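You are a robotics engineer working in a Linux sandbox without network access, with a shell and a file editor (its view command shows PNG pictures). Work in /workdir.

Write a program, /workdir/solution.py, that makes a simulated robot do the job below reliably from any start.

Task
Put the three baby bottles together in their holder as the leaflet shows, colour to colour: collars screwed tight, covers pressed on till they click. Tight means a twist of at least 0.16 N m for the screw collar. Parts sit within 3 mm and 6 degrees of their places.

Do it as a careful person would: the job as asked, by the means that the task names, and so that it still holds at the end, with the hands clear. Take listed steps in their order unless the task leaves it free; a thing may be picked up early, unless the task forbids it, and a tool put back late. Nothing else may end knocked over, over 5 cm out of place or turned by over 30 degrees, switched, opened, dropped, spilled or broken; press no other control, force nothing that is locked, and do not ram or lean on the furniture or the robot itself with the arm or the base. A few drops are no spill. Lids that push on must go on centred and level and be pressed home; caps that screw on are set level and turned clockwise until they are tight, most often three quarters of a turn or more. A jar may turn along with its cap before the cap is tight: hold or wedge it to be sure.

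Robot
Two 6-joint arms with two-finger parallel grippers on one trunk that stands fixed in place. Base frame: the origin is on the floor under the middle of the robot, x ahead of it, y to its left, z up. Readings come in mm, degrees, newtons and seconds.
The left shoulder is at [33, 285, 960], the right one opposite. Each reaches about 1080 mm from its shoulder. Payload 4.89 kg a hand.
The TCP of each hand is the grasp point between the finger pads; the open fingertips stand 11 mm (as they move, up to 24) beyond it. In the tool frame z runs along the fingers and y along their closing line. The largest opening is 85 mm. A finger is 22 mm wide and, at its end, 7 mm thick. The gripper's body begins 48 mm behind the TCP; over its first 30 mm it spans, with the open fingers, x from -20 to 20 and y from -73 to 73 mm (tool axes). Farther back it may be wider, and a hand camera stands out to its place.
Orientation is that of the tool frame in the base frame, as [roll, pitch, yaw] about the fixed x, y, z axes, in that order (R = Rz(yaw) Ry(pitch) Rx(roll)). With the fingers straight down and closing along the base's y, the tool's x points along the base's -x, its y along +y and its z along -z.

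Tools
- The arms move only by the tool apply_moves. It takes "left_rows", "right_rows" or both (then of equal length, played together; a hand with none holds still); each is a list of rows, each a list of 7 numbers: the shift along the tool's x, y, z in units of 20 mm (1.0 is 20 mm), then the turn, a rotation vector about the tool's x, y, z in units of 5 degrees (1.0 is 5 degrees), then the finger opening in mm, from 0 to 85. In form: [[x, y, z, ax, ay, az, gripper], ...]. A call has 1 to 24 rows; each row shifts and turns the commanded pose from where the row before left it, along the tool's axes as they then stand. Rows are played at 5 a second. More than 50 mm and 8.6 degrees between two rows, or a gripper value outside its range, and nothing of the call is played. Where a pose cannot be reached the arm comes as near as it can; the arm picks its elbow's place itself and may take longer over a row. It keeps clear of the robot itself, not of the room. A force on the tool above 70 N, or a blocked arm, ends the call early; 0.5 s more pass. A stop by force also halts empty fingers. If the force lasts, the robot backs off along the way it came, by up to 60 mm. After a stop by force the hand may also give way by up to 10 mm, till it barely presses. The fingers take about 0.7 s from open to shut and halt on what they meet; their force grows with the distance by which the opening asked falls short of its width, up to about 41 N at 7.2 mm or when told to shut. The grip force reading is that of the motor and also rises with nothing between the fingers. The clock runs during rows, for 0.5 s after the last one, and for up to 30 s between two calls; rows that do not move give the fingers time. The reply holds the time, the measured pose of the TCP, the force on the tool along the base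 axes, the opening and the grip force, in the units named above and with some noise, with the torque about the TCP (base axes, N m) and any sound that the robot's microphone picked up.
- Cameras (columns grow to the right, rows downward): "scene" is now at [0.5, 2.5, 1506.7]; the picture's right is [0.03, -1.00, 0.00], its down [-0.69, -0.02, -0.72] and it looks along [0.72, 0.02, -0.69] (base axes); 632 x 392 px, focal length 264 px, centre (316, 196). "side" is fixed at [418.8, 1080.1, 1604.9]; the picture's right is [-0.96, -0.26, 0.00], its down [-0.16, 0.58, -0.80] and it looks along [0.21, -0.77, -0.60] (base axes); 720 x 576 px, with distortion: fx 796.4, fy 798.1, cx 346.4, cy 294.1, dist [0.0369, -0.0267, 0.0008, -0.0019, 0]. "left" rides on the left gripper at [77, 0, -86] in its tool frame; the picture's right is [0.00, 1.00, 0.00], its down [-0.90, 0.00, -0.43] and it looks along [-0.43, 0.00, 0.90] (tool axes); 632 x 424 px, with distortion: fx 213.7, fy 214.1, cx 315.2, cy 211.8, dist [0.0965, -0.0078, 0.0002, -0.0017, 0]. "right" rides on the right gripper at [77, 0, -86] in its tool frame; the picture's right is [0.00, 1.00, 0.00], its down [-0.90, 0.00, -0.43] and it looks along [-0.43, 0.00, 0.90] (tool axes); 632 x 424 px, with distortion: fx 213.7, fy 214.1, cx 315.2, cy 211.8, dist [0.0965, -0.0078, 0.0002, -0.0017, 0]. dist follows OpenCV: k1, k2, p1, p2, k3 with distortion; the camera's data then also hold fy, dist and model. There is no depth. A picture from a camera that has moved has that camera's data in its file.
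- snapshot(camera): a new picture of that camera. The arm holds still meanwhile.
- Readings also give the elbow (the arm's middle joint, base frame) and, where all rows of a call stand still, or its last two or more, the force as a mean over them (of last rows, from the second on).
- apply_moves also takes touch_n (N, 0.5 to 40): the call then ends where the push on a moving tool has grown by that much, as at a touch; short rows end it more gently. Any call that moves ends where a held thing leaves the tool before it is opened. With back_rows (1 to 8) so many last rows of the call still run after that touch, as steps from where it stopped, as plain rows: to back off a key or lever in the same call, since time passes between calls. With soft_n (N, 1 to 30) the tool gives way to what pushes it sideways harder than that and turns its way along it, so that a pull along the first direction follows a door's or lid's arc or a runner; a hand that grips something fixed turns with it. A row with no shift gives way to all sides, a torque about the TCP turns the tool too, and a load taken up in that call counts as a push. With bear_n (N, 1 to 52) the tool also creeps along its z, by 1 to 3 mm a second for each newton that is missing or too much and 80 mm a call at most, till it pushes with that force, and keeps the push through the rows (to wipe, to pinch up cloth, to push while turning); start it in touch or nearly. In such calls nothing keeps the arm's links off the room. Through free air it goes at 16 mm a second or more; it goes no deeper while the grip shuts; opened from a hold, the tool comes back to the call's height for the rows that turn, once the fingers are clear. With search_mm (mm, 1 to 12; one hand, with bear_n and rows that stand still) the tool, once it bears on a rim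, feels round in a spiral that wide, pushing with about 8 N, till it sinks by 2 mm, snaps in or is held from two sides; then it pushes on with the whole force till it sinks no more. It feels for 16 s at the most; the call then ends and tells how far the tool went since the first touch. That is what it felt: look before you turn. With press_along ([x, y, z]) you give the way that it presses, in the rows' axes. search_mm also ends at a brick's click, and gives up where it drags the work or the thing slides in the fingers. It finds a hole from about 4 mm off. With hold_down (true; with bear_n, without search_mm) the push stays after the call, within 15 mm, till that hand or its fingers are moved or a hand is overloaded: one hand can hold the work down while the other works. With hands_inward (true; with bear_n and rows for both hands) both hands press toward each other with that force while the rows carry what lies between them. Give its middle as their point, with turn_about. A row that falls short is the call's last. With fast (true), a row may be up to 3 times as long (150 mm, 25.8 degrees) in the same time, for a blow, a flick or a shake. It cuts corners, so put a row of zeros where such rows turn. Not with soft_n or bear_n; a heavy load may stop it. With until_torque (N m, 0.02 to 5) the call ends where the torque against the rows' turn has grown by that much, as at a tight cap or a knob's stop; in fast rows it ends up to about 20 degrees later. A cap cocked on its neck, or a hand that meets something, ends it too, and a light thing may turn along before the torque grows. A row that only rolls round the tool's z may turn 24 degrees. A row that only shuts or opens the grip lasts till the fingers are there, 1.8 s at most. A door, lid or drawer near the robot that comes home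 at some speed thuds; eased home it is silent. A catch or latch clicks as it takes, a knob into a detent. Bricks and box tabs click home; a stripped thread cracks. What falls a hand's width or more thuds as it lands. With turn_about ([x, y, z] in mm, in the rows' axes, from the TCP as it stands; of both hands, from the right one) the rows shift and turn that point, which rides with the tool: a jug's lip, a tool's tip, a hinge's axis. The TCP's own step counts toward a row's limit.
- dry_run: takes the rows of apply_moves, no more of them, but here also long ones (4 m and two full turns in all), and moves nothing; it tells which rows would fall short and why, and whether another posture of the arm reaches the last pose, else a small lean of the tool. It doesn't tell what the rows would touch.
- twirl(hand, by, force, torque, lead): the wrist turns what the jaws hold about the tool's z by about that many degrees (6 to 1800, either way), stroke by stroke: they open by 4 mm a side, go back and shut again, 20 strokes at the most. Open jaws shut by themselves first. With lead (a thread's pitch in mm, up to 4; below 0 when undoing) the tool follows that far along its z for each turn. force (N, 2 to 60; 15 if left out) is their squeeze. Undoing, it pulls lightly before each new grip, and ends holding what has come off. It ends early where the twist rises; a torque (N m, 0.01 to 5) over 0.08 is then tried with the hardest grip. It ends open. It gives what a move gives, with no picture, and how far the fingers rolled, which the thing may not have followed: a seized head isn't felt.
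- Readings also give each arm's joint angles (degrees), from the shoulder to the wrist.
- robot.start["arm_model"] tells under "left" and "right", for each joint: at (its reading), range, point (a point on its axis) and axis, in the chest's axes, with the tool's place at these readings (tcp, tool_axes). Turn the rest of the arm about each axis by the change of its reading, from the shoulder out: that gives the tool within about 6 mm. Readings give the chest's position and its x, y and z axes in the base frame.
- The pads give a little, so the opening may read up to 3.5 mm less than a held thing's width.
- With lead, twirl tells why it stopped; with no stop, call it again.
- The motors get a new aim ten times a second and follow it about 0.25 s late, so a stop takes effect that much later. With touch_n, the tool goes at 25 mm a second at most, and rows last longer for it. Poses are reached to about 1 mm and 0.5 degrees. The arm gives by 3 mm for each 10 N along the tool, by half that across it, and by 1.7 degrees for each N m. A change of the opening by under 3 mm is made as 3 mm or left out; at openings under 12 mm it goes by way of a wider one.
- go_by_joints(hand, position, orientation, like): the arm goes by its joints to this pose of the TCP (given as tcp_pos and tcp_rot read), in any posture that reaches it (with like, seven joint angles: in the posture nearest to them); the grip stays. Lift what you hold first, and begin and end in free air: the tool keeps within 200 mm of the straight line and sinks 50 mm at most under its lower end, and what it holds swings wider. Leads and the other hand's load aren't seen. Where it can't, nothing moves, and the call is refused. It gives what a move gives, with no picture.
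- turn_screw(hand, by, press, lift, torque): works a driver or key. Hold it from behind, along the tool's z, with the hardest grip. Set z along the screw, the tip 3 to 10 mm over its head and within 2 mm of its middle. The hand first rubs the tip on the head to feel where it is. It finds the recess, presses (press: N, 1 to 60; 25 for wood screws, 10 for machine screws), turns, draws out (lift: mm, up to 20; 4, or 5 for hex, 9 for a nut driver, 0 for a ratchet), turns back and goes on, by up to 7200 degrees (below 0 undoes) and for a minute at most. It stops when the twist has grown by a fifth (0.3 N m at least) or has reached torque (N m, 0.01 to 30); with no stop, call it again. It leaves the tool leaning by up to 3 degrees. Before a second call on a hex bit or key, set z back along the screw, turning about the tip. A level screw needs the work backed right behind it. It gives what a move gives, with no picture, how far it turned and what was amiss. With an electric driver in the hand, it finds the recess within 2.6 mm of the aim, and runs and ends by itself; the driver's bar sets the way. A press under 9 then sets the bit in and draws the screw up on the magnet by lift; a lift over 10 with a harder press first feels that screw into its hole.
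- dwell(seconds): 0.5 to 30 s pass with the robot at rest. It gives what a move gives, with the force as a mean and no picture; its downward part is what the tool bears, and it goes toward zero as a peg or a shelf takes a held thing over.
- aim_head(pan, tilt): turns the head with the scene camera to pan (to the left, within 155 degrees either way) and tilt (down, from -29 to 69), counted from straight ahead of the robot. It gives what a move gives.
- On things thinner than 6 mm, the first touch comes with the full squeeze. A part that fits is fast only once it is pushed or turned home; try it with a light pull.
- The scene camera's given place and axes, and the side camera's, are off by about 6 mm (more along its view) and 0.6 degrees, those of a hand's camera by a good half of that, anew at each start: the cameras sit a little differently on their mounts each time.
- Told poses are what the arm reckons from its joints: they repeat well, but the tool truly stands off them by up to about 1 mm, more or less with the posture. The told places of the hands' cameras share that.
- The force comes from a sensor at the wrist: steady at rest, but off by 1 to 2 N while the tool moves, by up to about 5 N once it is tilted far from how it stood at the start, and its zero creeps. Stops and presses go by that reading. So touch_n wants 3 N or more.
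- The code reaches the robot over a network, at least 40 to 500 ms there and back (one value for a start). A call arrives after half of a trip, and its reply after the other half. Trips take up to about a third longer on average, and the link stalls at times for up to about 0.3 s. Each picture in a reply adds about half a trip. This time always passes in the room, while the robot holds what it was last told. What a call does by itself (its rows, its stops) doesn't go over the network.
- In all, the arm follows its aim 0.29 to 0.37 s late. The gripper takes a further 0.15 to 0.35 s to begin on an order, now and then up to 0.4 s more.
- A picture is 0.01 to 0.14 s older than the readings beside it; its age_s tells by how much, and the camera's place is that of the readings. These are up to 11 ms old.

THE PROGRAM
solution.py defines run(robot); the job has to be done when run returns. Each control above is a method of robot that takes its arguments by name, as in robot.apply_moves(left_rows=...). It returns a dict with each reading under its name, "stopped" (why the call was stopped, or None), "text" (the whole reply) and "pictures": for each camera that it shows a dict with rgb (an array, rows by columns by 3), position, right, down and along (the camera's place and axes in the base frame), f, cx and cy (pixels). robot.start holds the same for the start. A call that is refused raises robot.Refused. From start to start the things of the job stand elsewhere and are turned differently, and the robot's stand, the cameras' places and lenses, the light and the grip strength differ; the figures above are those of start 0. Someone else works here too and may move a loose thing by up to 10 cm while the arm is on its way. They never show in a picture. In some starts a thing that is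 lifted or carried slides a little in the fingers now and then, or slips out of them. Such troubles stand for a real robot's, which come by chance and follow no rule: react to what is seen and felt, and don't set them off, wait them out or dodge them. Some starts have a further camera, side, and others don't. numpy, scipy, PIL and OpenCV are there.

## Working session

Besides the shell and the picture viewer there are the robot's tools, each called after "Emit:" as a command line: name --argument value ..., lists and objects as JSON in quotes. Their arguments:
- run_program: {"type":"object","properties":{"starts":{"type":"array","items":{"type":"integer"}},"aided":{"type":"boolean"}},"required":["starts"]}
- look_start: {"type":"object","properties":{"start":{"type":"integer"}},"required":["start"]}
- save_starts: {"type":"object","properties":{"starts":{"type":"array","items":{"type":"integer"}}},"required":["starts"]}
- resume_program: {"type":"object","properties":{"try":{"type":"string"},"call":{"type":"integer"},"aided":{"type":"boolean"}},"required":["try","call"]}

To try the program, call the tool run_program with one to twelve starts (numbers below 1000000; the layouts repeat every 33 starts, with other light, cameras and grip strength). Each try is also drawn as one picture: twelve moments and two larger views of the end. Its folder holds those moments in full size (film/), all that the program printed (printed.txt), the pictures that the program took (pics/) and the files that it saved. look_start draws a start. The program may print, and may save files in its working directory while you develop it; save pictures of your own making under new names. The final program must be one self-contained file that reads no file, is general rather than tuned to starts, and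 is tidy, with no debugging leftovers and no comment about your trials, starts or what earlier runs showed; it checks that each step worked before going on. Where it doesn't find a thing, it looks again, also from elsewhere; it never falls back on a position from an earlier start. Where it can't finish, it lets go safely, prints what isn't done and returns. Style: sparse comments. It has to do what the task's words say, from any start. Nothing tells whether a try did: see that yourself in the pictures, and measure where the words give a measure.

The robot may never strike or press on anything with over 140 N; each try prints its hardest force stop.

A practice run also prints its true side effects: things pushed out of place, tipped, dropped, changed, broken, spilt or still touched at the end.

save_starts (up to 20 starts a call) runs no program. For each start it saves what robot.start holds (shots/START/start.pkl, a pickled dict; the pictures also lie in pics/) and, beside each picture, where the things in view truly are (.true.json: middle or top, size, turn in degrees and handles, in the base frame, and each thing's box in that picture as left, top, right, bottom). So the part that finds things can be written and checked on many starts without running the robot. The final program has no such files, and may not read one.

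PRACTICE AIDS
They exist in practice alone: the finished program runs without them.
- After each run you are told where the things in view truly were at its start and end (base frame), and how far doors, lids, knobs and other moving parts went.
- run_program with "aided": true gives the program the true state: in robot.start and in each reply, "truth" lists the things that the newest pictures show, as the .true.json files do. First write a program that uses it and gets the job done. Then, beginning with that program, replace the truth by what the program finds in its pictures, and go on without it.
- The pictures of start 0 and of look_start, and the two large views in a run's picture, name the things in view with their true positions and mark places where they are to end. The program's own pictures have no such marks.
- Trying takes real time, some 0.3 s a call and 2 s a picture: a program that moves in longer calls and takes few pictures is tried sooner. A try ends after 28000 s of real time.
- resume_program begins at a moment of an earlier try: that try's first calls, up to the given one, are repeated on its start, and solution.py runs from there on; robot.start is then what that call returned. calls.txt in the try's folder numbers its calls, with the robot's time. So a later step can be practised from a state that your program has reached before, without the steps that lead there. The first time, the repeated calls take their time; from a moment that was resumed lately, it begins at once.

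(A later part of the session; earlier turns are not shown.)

View /workdir/v/m0.png

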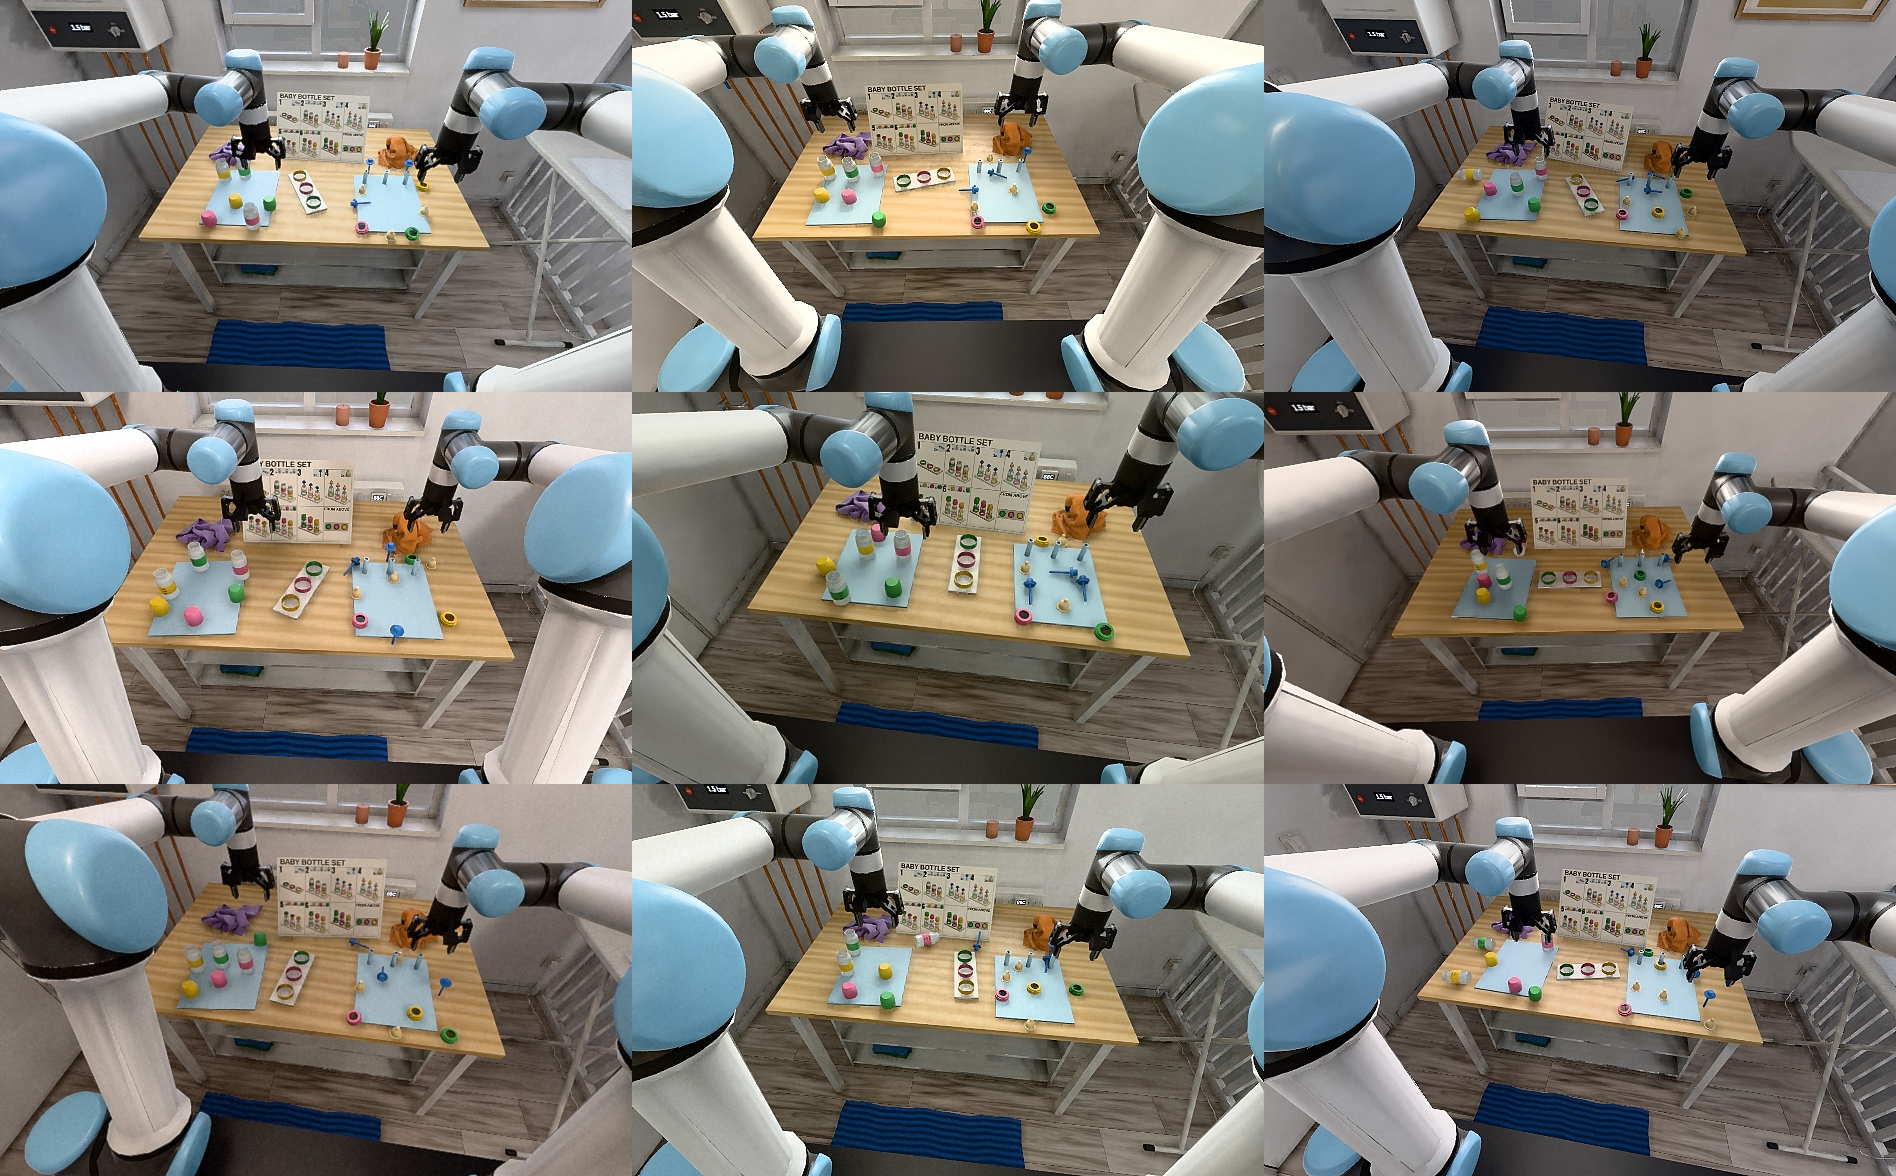

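View /workdir/v/leaf.png

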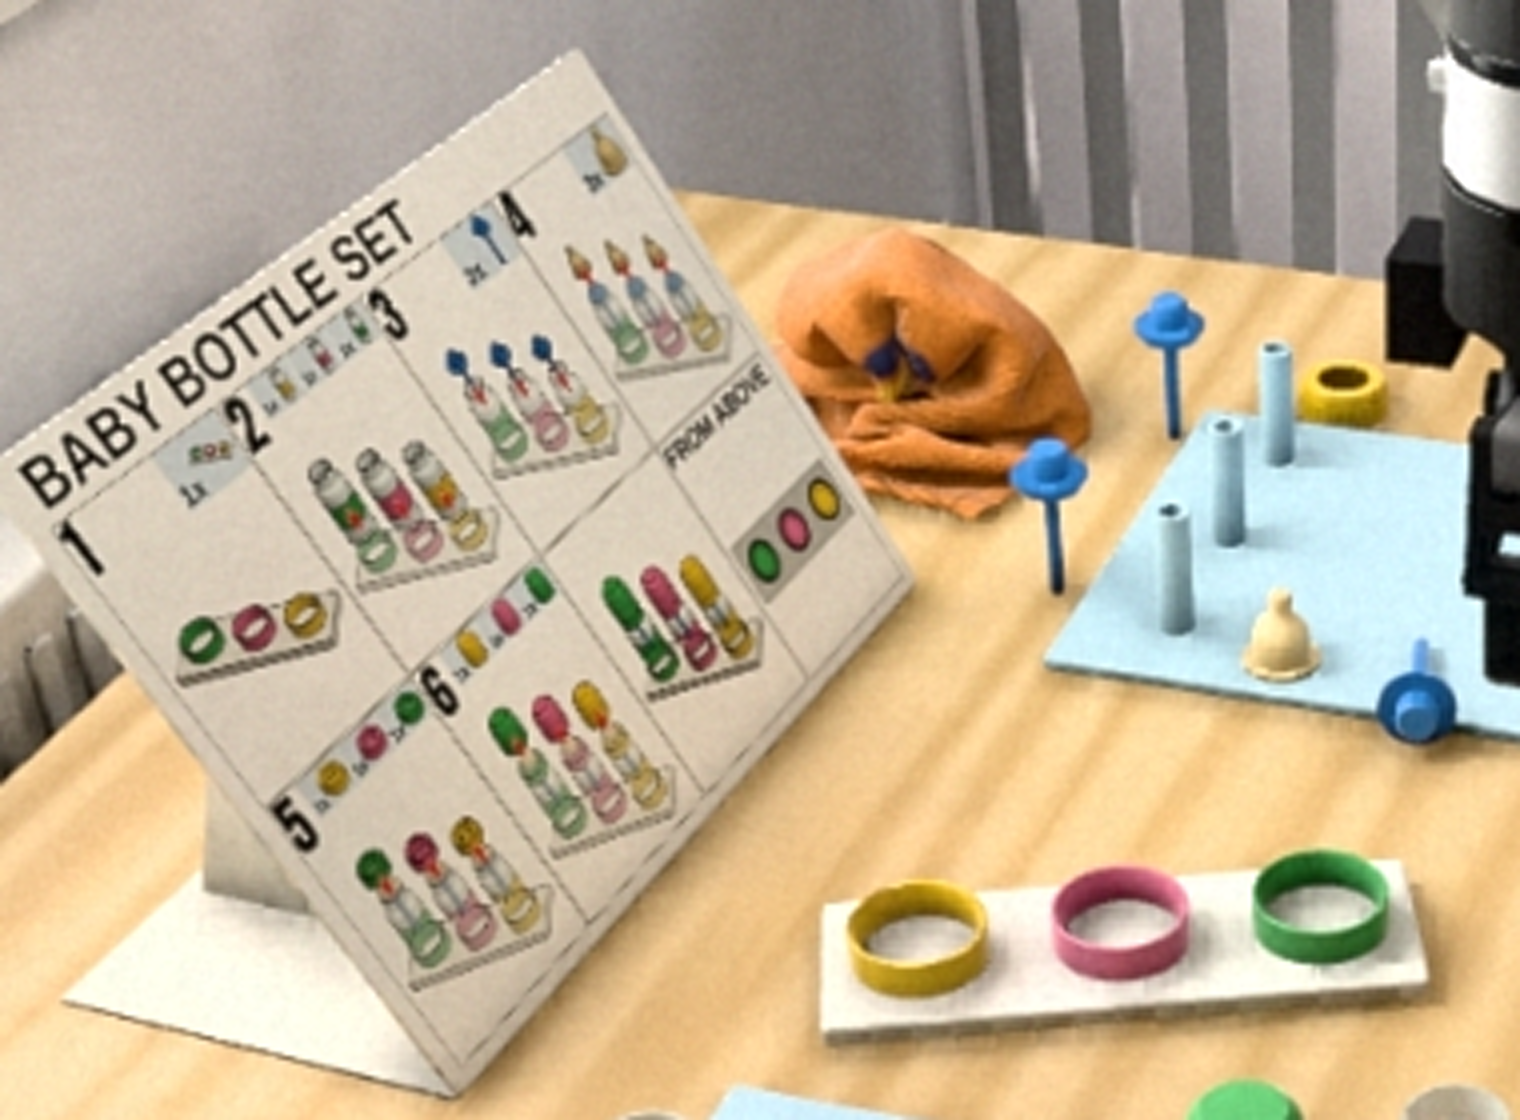

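```bash
cd /workdir; mkdir -p src; cat > src/x_base.py <<'E'
import numpy as np, json, pickle, time
from scipy.spatial.transform import Rotation as Rot
np.set_printoptions(precision=2, suppress=True, linewidth=200)
def rpy(r): return Rot.from_euler('xyz', r, degrees=True).as_matrix()
def rv(v): return Rot.from_rotvec(np.radians(v)).as_matrix()
DOWN = rpy([180,0,180])
def down(yaw=0, pitch=0): return rv([0,0,yaw]) @ rv([0,-pitch,0]) @ DOWN
class X:
    def __init__(s, robot):
        s.r = robot; s.last = robot.start; s.g = {h: min(85,robot.start[h+'_width']) for h in ('left','right')}; s.n=0; s.log=[]
    def pose(s, h): return np.array(s.last[h+'_tcp_pos']), rpy(s.last[h+'_tcp_rot'])
    def call(s, name, show=False, **k):
        t=time.time()
        r = getattr(s.r, name)(**k)
        if 'left_tcp_pos' in r: s.last = r
        if show: print(name, {a:b for a,b in k.items() if 'rows' not in a}, 'keys', list(r), 'pics', list(r.get('pictures',{})), 'real %.1f'%(time.time()-t)); print(r['text'])
        return r
    def brief(s,h,tag=''):
        r=s.last
        extra=[l for l in r['text'].split('\n') if not l.startswith(('time_s','left_','right_','chest','head'))]
        print(tag,'t',r['time_s'],h,r[h+'_tcp_pos'],r[h+'_tcp_rot'],'F',r[h+'_force'],'M',r[h+'_moment'],'w',r[h+'_width'],r[h+'_grasp_force'],'stop',r['stopped'],extra)
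    def rows(s, h, p1, R1, g=None, step=45, ang=8):
        p0, R0 = s.pose(h); p1=np.array(p1,float)
        if R1 is None: R1=R0
        if g is not None: s.g[h]=g
        w = np.degrees(Rot.from_matrix(R0.T@R1).as_rotvec())
        n = int(max(1, np.ceil(np.linalg.norm(p1-p0)/step), np.ceil(np.linalg.norm(w)/ang)))
        return [[*map(float,(R0@rv(w*i/n)).T@(p1-p0)/n/20), *map(float,w/n/5), s.g[h]] for i in range(n)]
    def move(s, h, p1, R1=None, g=None, step=45, ang=8, show=False, **k):
        rows = s.rows(h,p1,R1,g,step,ang)
        for i in range(0,len(rows),24):
            r = s.call('apply_moves', show, **{h+'_rows': rows[i:i+24]}, **k)
            if r['stopped']: break
        return r
    def grip(s,h,g,n=1,**k):
        s.g[h]=g
        return s.call('apply_moves', **{h+'_rows': [[0,0,0,0,0,0,g]]*n}, **k)
    def snap(s,cam,tag=''):
        r = s.call('snapshot', camera=cam)
        s.log.append((tag,cam,dict(r)))
        return r
    def truth(s,name,r=None):
        r=r or s.last
        t=r['truth']
        return [a for a in (t['things'] if isinstance(t,dict) else t) if name in a['name']]
    def save(s): pickle.dump(s.log, open('log.pkl','wb'))
E
cat > src/e1.py <<'E'
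def run(robot):
    x = X(robot)
    print([m for m in dir(robot) if not m.startswith('_')])
    print(robot.start['truth'])
    x.move('left',[700,250,1050],down(20,10),show=True)
    x.move('left',[700,250,1050],down(20,10)); x.brief('left')
    x.call('snapshot',True,camera='left')
    print(x.last['truth'])
    x.call('dry_run',True,right_rows=x.rows('right',[900,100,870],DOWN,step=500,ang=90))
    x.call('dwell',True,seconds=0.5)
    x.call('aim_head',True,pan=0,tilt=40)
    x.move('left',[900,150,930],down(0,25)); x.brief('left'); x.snap('left','leaflet')
    x.move('left',[812,64,860],down(0,0)); x.brief('left'); x.snap('left','holder')
    x.move('left',[812,64,930],down(0,0))
    x.move('left',[619,246,930],down(0,0))
    x.move('left',[619,246,880],down(0,0)); x.brief('left'); x.snap('left','bottle')
    x.move('left',[600,246,900],down(0,40)); x.move('left',[570,246,830],down(0,40)); x.brief('left'); x.snap('left','bottle side')
    x.move('left',[570,410,900],down(0,40)); x.move('left',[590,410,800],down(0,40)); x.brief('left'); x.snap('left','cover side')
    x.move('left',[600,350,1000],DOWN)
    x.move('right',[595,-326,800],DOWN); x.brief('right'); x.snap('right','collar')
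    x.move('right',[739,-157,850],DOWN); x.move('right',[739,-157,810],DOWN); x.brief('right'); x.snap('right','vent')
    x.move('right',[560,-248,850],down(0,40)); x.move('right',[555,-248,790],down(0,40)); x.brief('right'); x.snap('right','teat')
    x.move('right',[700,-248,950],down(0,40)); x.move('right',[905,-375,830],down(0,40)); x.brief('right'); x.snap('right','vent standing')
    x.move('right',[700,-248,950],DOWN)
    x.save()
E
cat src/x_base.py src/e1.py > solution.py
```

```text
(no output)
```

Emit:
run_program --starts '[0]' --aided true

```text
start 0: the program ran to its end; ended at 38 s after 33 calls; force stops 0; side effects: none; picture: runs/003_start0/film.png
truly, at the start (base frame, mm): bottle holder middle [812.0, 64.0, 755.0], turned 23.0 degrees; feeding bottle middle [889.0, 336.0, 799.0], turned -180.0 degrees; vent tube middle [739.0, -157.0, 756.0], turned -168.0 degrees; rubber teat middle [811.0, -168.0, 768.0], turned -153.0 degrees; feeding bottle middle [619.0, 246.0, 799.0], turned -159.0 degrees; vent tube middle [942.0, -209.0, 782.0], turned -106.0 degrees; rubber teat middle [585.0, -248.0, 760.0], turned 86.0 degrees; feeding bottle middle [867.0, 418.0, 799.0], turned -167.0 degrees; vent tube middle [935.0, -375.0, 782.0], turned 19.0 degrees; rubber teat middle [700.0, -395.0, 768.0], turned 100.0 degrees; screw collar middle [595.0, -326.0, 755.0], turned 162.0 degrees; teat cover middle [713.0, 200.0, 771.0], turned 167.0 degrees; screw collar middle [616.0, -148.0, 756.0], turned -114.0 degrees; teat cover middle [628.0, 410.0, 771.0], turned 92.0 degrees; screw collar middle [855.0, -432.0, 750.0], turned 104.0 degrees; teat cover middle [720.0, 335.0, 771.0], turned 61.0 degrees
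truly, at the end (base frame, mm): bottle holder middle [812.0, 64.0, 755.0], turned 23.0 degrees; feeding bottle middle [889.0, 336.0, 799.0], turned -180.0 degrees; vent tube middle [739.0, -157.0, 756.0], turned -168.0 degrees; rubber teat middle [811.0, -168.0, 768.0], turned -153.0 degrees; feeding bottle middle [619.0, 246.0, 799.0], turned -159.0 degrees; vent tube middle [942.0, -209.0, 782.0], turned -106.0 degrees; rubber teat middle [585.0, -248.0, 760.0], turned 86.0 degrees; feeding bottle middle [867.0, 418.0, 799.0], turned -167.0 degrees; vent tube middle [935.0, -375.0, 782.0], turned 19.0 degrees; rubber teat middle [700.0, -395.0, 768.0], turned 100.0 degrees; screw collar middle [595.0, -326.0, 755.0], turned 162.0 degrees; teat cover middle [713.0, 200.0, 771.0], turned 167.0 degrees; screw collar middle [616.0, -148.0, 756.0], turned -114.0 degrees; teat cover middle [628.0, 410.0, 771.0], turned 92.0 degrees; screw collar middle [855.0, -432.0, 750.0], turned 104.0 degrees; teat cover middle [720.0, 335.0, 771.0], turned 61.0 degrees
', 'right_joint angles', 'right_elbow', 'chest position', 'chest axes', 'head pan, tilt', 'truth', 'pictures'] pics [] real 0.3
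time_s: 4.8
left_tcp_pos: [700.5, 249.4, 1050.0]
left_tcp_rot: [-179.8, 10.3, -160.0]
left_force: [-0.4, 0.1, 0.9]
left_moment: [-0.02, -0.05, -0.01]
left_width: 85.3
left_grasp_force: 0.0
left_joint angles: [4.8, 18.3, 0.0, 85.2, 113.0, 94.1, 24.4]
left_elbow: [192.1, 402.0, 1363.8]
right_tcp_pos: [534.5, -302.8, 1062.8]
right_tcp_rot: [180.0, 0.0, -180.0]
right_force: [0.0, 0.4, 0.2]
right_moment: [-0.04, 0.0, 0.0]
right_width: 85.3
right_grasp_force: 0.1
right_joint angles: [-2.1, -1.9, 0.0, 103.6, 101.8, 90.0, -2.1]
right_elbow: [46.0, -413.1, 1384.9]
chest position: [-0.0, 0.2, 960.0]
chest axes: [[1.0, 0.0, 0.0], [0.0, 1.0, 0.0], [0.0, 0.0, 1.0]]
head pan, tilt: [0.1, 40.1]
 t 6.8 left [899.4, 150.0, 929.1] [179.5, 24.6, 179.8] F [0.2, 0.8, 1.7] M [-0.14, 0.1, -0.05] w 85.3 0.0 stop None ["left joints allow a turn about the tool's z of: [180.0, -160.0]"]
 t 8.5 left [812.0, 64.4, 859.2] [-179.9, 0.1, 179.9] F [-0.5, -0.3, 0.6] M [0.06, -0.06, -0.01] w 85.3 0.1 stop None ["left joints allow a turn about the tool's z of: [190.0, -160.0]"]
 t 14.7 left [619.0, 245.3, 880.1] [179.9, 0.2, 180.0] F [-0.6, -0.7, 1.2] M [0.1, -0.05, 0.0] w 85.3 0.1 stop None ["left joints allow a turn about the tool's z of: [180.0, -170.0]"]
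 t 17.8 left [570.0, 245.6, 829.7] [180.0, 40.3, 179.9] F [-0.3, 0.6, 1.1] M [-0.1, 0.05, -0.08] w 85.3 0.1 stop None ["left joints allow a turn about the tool's z of: [180.0, -170.0]"]
 t 20.9 left [589.8, 410.1, 800.3] [179.9, 39.9, 179.9] F [-0.7, 1.4, 1.5] M [-0.21, 0.03, -0.11] w 85.3 0.0 stop None ["left joints allow a turn about the tool's z of: [160.0, -190.0]"]
 t 25.8 right [594.7, -326.0, 800.3] [180.0, -0.1, -180.0] F [0.4, 0.4, 1.1] M [-0.07, 0.03, -0.01] w 85.3 0.1 stop None ["right joints allow a turn about the tool's z of: [180.0, -170.0]"]
 t 29.0 right [738.7, -157.0, 810.3] [180.0, 0.1, -180.0] F [0.5, 0.3, 0.1] M [-0.04, 0.06, 0.0] w 85.3 0.1 stop None ["right joints allow a turn about the tool's z of: [160.0, -180.0]"]
 t 32.2 right [555.7, -248.2, 789.9] [179.8, 39.9, -179.8] F [-0.7, -1.0, 0.9] M [0.12, 0.01, 0.09] w 85.3 0.0 stop None ["right joints allow a turn about the tool's z of: [170.0, -180.0]"]
 t 36.3 right [905.2, -374.9, 828.9] [179.8, 39.9, 179.7] F [-0.4, -0.5, 1.1] M [0.07, 0.07, 0.04] w 85.3 0.1 stop None ["right joints allow a turn about the tool's z of: [180.0, -170.0]"]
```

```bash
cd /workdir; ls -R runs/003_start0; cat runs/003_start0/calls.txt | cut -c1-200 | head -12; grep -v "^left_\|^right_\|^chest\|^head" runs/003_start0/printed.txt | cut -c1-900 | head -40
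```

```text
runs/003_start0:
calls.txt
film
film.png
log.pkl
pics
printed.txt
solution.py

runs/003_start0/film:
00_0s.png
01_7s.png
02_7s.png
03_13s.png
04_18s.png
05_18s.png
06_24s.png
07_24s.png
08_29s.png
09_34s.png
10_34s.png
11_38s.png

runs/003_start0/pics:
000_left.json
000_left.png
000_right.json
000_right.png
000_scene.json
000_scene.png
000_side.json
000_side.png
003_left.json
003_left.png
009_left.json
009_left.png
011_left.json
011_left.png
016_left.json
016_left.png
020_left.json
020_left.png
023_left.json
023_left.png
027_right.json
027_right.png
031_right.json
031_right.png
034_right.json
034_right.png
038_right.json
038_right.png
1 1.3 s apply_moves
2 2.3 s apply_moves
3 2.4 s snapshot
4 2.6 s dry_run
5 3.7 s dwell
6 4.8 s aim_head
7 6.8 s apply_moves
8 6.9 s snapshot
9 8.5 s apply_moves
10 8.7 s snapshot
11 9.9 s apply_moves
12 12.7 s apply_moves
['Refused', 'start']
[{'name': 'bottle holder', 'centre': [812.0, 64.0, 755.0], 'size': [256.0, 88.0, 30.0], 'yaw': 23.0, 'tilt': 0, 'foot_top_z': [740.0, 770.0]}, {'name': 'feeding bottle', 'centre': [889.0, 336.0, 799.0], 'size': [52.0, 52.0, 102.0], 'yaw': -180.0, 'tilt': 0, 'foot_top_z': [748.0, 850.0]}, {'name': 'vent tube', 'centre': [739.0, -157.0, 756.0], 'size': [38.0, 38.0, 84.0], 'yaw': -168.0, 'tilt': 84, 'foot_top_z': [729.0, 783.0]}, {'name': 'rubber teat', 'centre': [811.0, -168.0, 768.0], 'size': [38.0, 38.0, 40.0], 'yaw': -153.0, 'tilt': 0, 'foot_top_z': [748.0, 788.0]}, {'name': 'feeding bottle', 'centre': [619.0, 246.0, 799.0], 'size': [52.0, 52.0, 102.0], 'yaw': -159.0, 'tilt': 0, 'foot_top_z': [748.0, 850.0]}, {'name': 'vent tube', 'centre': [942.0, -209.0, 782.0], 'size': [38.0, 38.0, 84.0], 'yaw': -106.0, 'tilt': 0, 'foot_top_z': [740.0, 824.0]}, {'name': 'rubber teat', 'centre': [585.
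apply_moves {} keys ['stopped', 'text', 'time_s', 'left_tcp_pos', 'left_tcp_rot', 'left_force', 'left_moment', 'left_width', 'left_grasp_force', 'left_joint angles', 'left_elbow', 'right_tcp_pos', 'right_tcp_rot', 'right_force', 'right_moment', 'right_width', 'right_grasp_force', 'right_joint angles', 'right_elbow', "left joints allow a turn about the tool's z of", 'chest position', 'chest axes', 'head pan, tilt', 'truth', 'pictures'] pics [] real 0.5
time_s: 1.3
left joints allow a turn about the tool's z of: [200.0, -150.0]
 t 2.3 left [700.6, 249.5, 1049.9] [-179.8, 10.3, -160.0] F [-0.2, 0.1, 0.9] M [-0.02, -0.03, -0.01] w 85.3 0.0 stop None ["left joints allow a turn about the tool's z of: [200.0, -150.0]"]
snapshot {'camera': 'left'} keys ['stopped', 'text', 'taken', 'truth', 'pictures'] pics ['left'] real 0.7
taken
[{'name': 'bottle holder', 'centre': [812.0, 64.0, 755.0], 'size': [256.0, 88.0, 30.0], 'yaw': 23.0, 'tilt': 0, 'foot_top_z': [740.0, 770.0]}, {'name': 'feeding bottle', 'centre': [889.0, 336.0, 799.0], 'size': [52.0, 52.0, 102.0], 'yaw': -180.0, 'tilt': 0, 'foot_top_z': [748.0, 850.0]}, {'name': 'vent tube', 'centre': [739.0, -157.0, 756.0], 'size': [38.0, 38.0, 84.0], 'yaw': -168.0, 'tilt': 84, 'foot_top_z': [729.0, 783.0]}, {'name': 'rubber teat', 'centre': [811.0, -168.0, 768.0], 'size': [38.0, 38.0, 40.0], 'yaw': -153.0, 'tilt': 0, 'foot_top_z': [748.0, 788.0]}, {'name': 'feeding bottle', 'centre': [619.0, 246.0, 799.0], 'size': [52.0, 52.0, 102.0], 'yaw': -159.0, 'tilt': 0, 'foot_top_z': [748.0, 850.0]}, {'name': 'vent tube', 'centre': [942.0, -209.0, 782.0], 'size': [38.0, 38.0, 84.0], 'yaw': -106.0, 'tilt': 0, 'foot_top_z': [740.0, 824.0]}, {'name': 'rubber teat', 'centre': [585.
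dry_run {} keys ['stopped', 'text', 'right hand would fall short', 'truth', 'pictures'] pics [] real 0.1
right hand would fall short: row 2 (row 2: joint 3 at its end (1 is at the shoulder); short by 88.0 mm and 0.0 degrees; no clear posture reaches the last pose from here)
dwell {'seconds': 0.5} keys ['stopped', 'text', 'time_s', 'left_tcp_pos', 'left_tcp_rot', 'left_force', 'left_mean force', 'left_moment', 'left_width', 'left_grasp_force', 'left_joint angles', 'left_elbow', 'right_tcp_pos', 'right_tcp_rot', 'right_force', 'right_mean force', 'right_moment', 'right_width', 'right_grasp_force', 'right_joint angles', 'right_elbow', 'chest position', 'chest axes', 'head pan, tilt', 'truth', 'pictures'] pics [] real 0.3
time_s: 3.7
aim_head {'pan': 0, 'tilt': 40} keys ['stopped', 'text', 'time_s', 'left_tcp_pos', 'left_tcp_rot', 'left_force', 'left_moment', 'left_width', 'left_grasp_force', 'left_joint angles', 'left_elbow', 'right_tcp_pos', 'right_tcp_rot', 'right_force', 'right_moment', 'right_width', 'right_grasp_force', 'right_joint angles', 'right_elbow', 'chest position', 'chest axes', 'head pan, tilt', 'truth', 'pictures'] pics [] real 0.3
time_s: 4.8
 t 6.8 left [899.4, 150.0, 929.1] [179.5, 24.6, 179.8] F [0.2, 0.8, 1.7] M [-0.14, 0.1, -0.05] w 85.3 0.0 stop None ["left joints allow a turn about the tool's z of: [180.0, -160.0]"]
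 t 8.5 left [812.0, 64.4, 859.2] [-179.9, 0.1, 179.9] F [-0.5, -0.3, 0.6] M [0.06, -0.06, -0.01] w 85.3 0.1 stop None ["left joints allow a turn about the tool's z of: [190.0, -160.0]"]
 t 14.7 left [619.0, 245.3, 880.1] [179.9, 0.2, 180.0] F [-0.6, -0.7, 1.2] M [0.1, -0.05, 0.0] w 85.3 0.1 stop None ["left joints allow a turn about the tool's z of: [180.0, -170.0]"]
 t 17.8 left [570.0, 245.6, 829.7] [180.0, 40.3, 179.9] F [-0.3, 0.6, 1.1] M [-0.1, 0.05, -0.08] w 85.3 0.1 stop None ["left joints allow a turn about the tool's z of: [180.0, -170.0]"]
 t 20.9 left [589.8, 410.1, 800.3] [179.9, 39.9, 179.9] F [-0.7, 1.4, 1.5] M [-0.21, 0.03, -0.11] w 85.3 0.0 stop None ["left joints allow a turn about the tool's z of: [160.0, -190.0]"]
 t 25.8 right [594.7, -326.0, 800.3] [180.0, -0.1, -180.0] F [0.4, 0.4, 1.1] M [-0.07, 0.03, -0.01] w 85.3 0.1 stop None ["right joints allow a turn about the tool's z of: [180.0, -170.0]"]
 t 29.0 right [738.7, -157.0, 810.3] [180.0, 0.1, -180.0] F [0.5, 0.3, 0.1] M [-0.04, 0.06, 0.0] w 85.3 0.1 stop None ["right joints allow a turn about the tool's z of: [160.0, -180.0]"]
 t 32.2 right [555.7, -248.2, 789.9] [179.8, 39.9, -179.8] F [-0.7, -1.0, 0.9] M [0.12, 0.01, 0.09] w 85.3 0.0 stop None ["right joints allow a turn about the tool's z of: [170.0, -180.0]"]
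 t 36.3 right [905.2, -374.9, 828.9] [179.8, 39.9, 179.7] F [-0.4, -0.5, 1.1] M [0.07, 0.07, 0.04] w 85.3 0.1 stop None ["right joints allow a turn about the tool's z of: [180.0, -170.0]"]
```

```bash
cd /workdir; cat > mont.py <<'E'
import sys,cv2,numpy as np
out=sys.argv[1]; cols=int(sys.argv[2]); sc=float(sys.argv[3]); fs=sys.argv[4:]
ims=[]
for f in fs:
    crop=None
    if ':' in f: f,c=f.split(':'); crop=list(map(int,c.split(',')))
    im=cv2.imread(f)
    if crop: im=im[crop[1]:crop[3],crop[0]:crop[2]]
    im=cv2.resize(im,None,fx=sc,fy=sc,interpolation=cv2.INTER_CUBIC if sc>1 else cv2.INTER_AREA)
    cv2.putText(im,'/'.join(f.split('/')[-3:]).replace('pics/','').replace('.png','')[-32:],(3,12),0,0.4,(0,0,255),1)
    ims.append(im)
h=max(i.shape[0] for i in ims); w=max(i.shape[1] for i in ims)
ims=[np.pad(i,((0,h-i.shape[0]),(0,w-i.shape[1]),(0,0))) for i in ims]
while len(ims)%cols: ims.append(np.zeros_like(ims[0]))
cv2.imwrite(out,np.vstack([np.hstack(ims[i:i+cols]) for i in range(0,len(ims),cols)]))
E
P=runs/003_start0/pics; python3 mont.py v/a.png 3 1 $P/009_left.png $P/011_left.png $P/016_left.png $P/020_left.png $P/023_left.png $P/027_right.png $P/031_right.png $P/034_right.png $P/038_right.png; python3 -c "
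import cv2
im=cv2.imread('$P/009_left.png')[::-1,::-1]
cv2.imwrite('v/b.png',cv2.resize(im[60:380,150:632],None,fx=3,fy=3,interpolation=cv2.INTER_CUBIC))"
```

```text
(no output)
```

View /workdir/v/a.png

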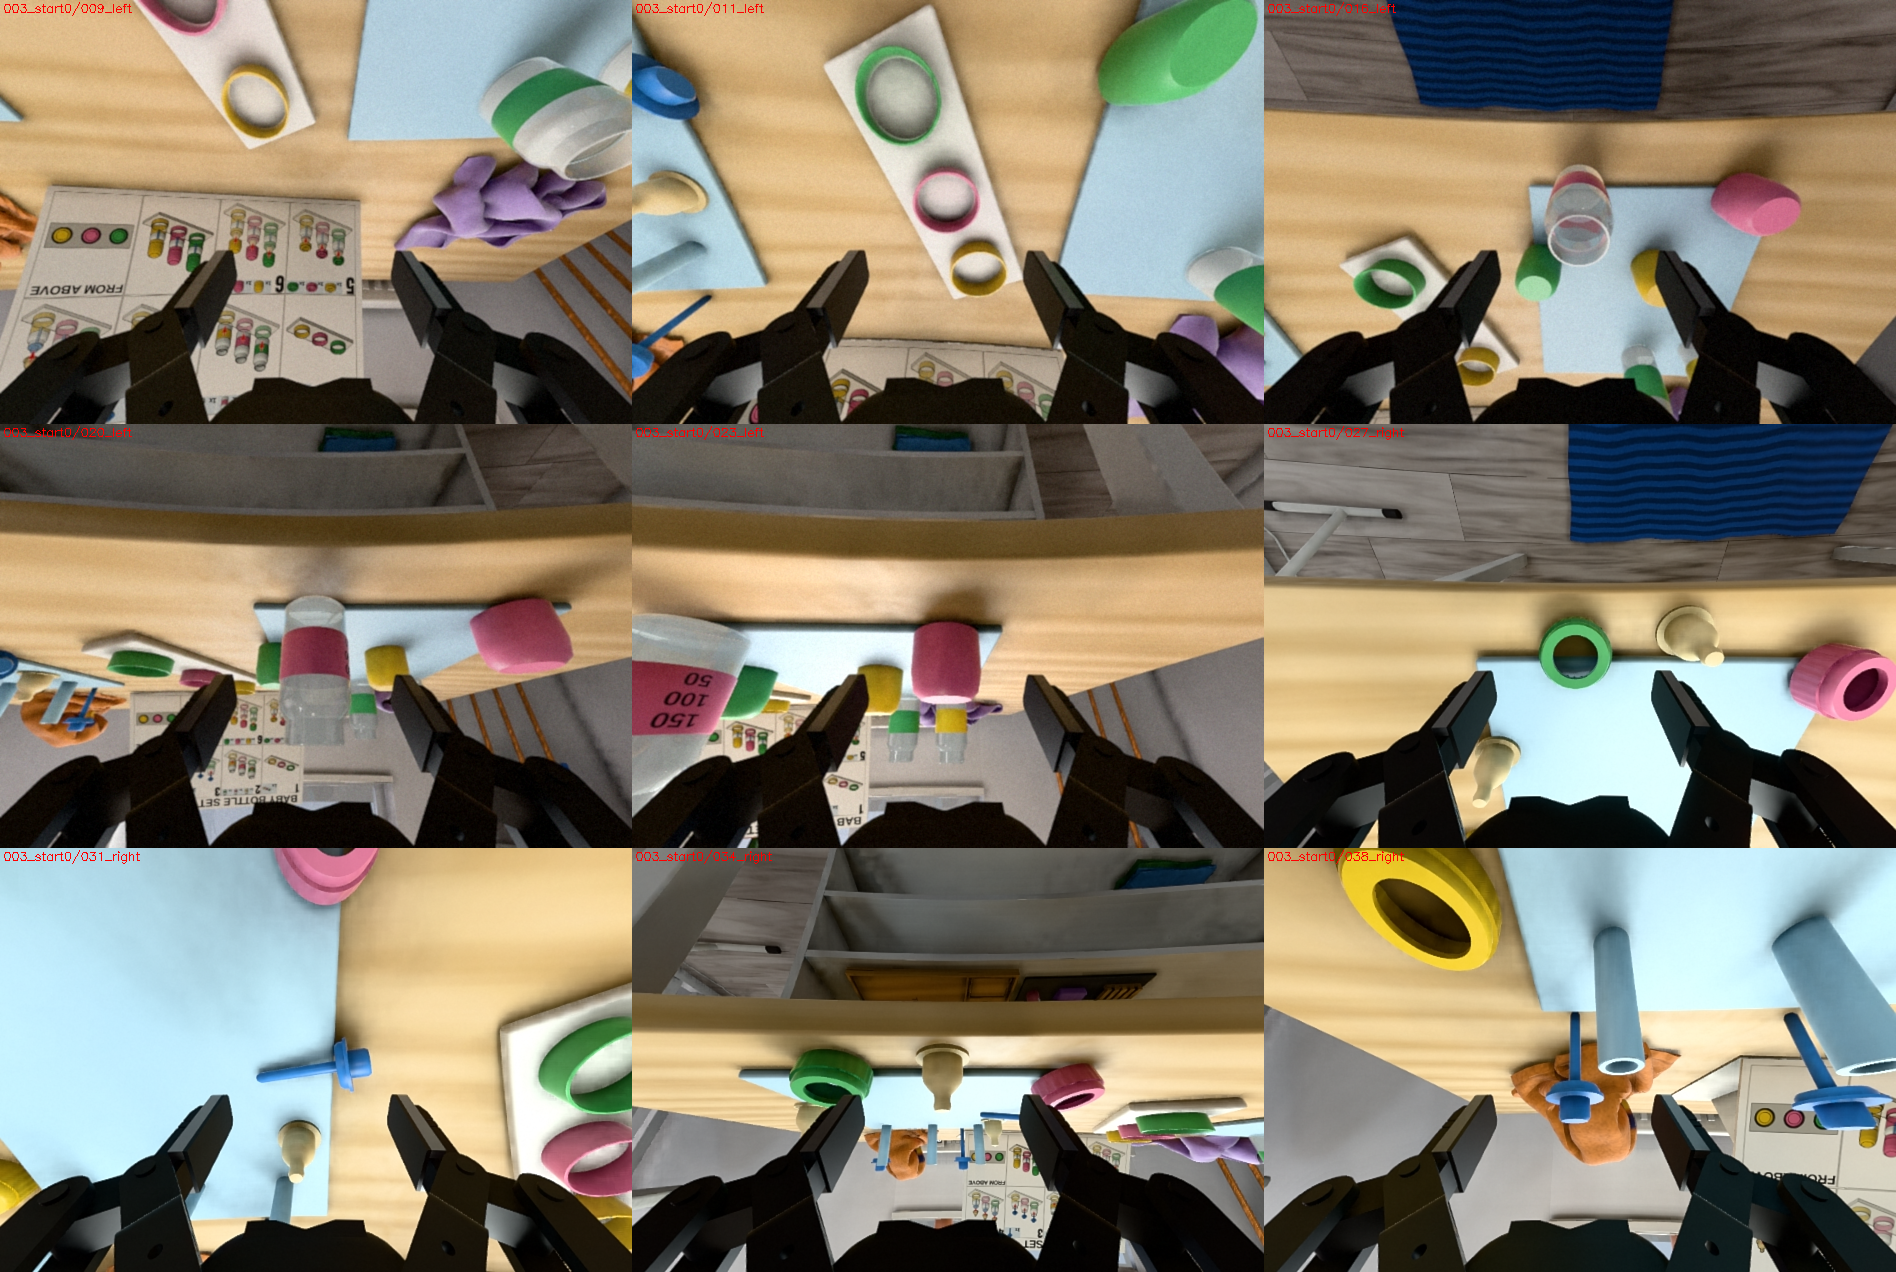

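```bash
cd /workdir; cat > cam0.py <<'E'
import numpy as np, cv2, json, pickle
np.set_printoptions(precision=2, suppress=True, linewidth=200)
def load(base):
    d=json.load(open(base+'.json')); d={k:(np.array(v) if isinstance(v,list) else v) for k,v in d.items()}
    d['rgb']=cv2.imread(base+'.png')[:,:,::-1]; return d
def K(d): return np.array([[d['f'],0,d['cx']],[0,d.get('fy',d['f']),d['cy']],[0,0,1]])
def Rm(d): return np.array([d['right'],d['down'],d['along']])
def ray(d,uv):
    n=cv2.undistortPoints(np.array([[uv]],float),K(d),np.array(d.get('dist',np.zeros(5))))[0,0]
    return Rm(d).T@np.array([n[0],n[1],1])
def onz(d,uv,z):
    r=ray(d,uv); return d['position']+r*(z-d['position'][2])/r[2]
E
python3 -c "
from cam0 import *
d=load('runs/003_start0/pics/011_left')
for uv in [(266,93),(314,203),(347,271)]: print(onz(d,uv,770))
for uv in [(192,66),(298,4),(323,297),(388,277)]: print(onz(d,uv,750))
"
P=runs/003_start0/pics; python3 mont.py v/a.png 3 3 $P/011_left.png:180,0,400,200 $P/020_left.png:210,150,430,350 $P/023_left.png:210,150,430,350 $P/034_right.png:210,170,430,370 $P/038_right.png:210,130,430,330 $P/031_right.png:210,130,430,330 $P/027_right.png:412,160,632,360 $P/027_right.png:210,130,430,330 $P/016_left.png:210,130,430,330
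```

```text
[726.4   29.97 770.  ]
[809.39  62.89 770.  ]
[885.45  96.54 770.  ]
[710.47 -25.06 750.  ]
[676.95  53.15 750.  ]
[942.62  73.13 750.  ]
[910.71 147.58 750.  ]
```

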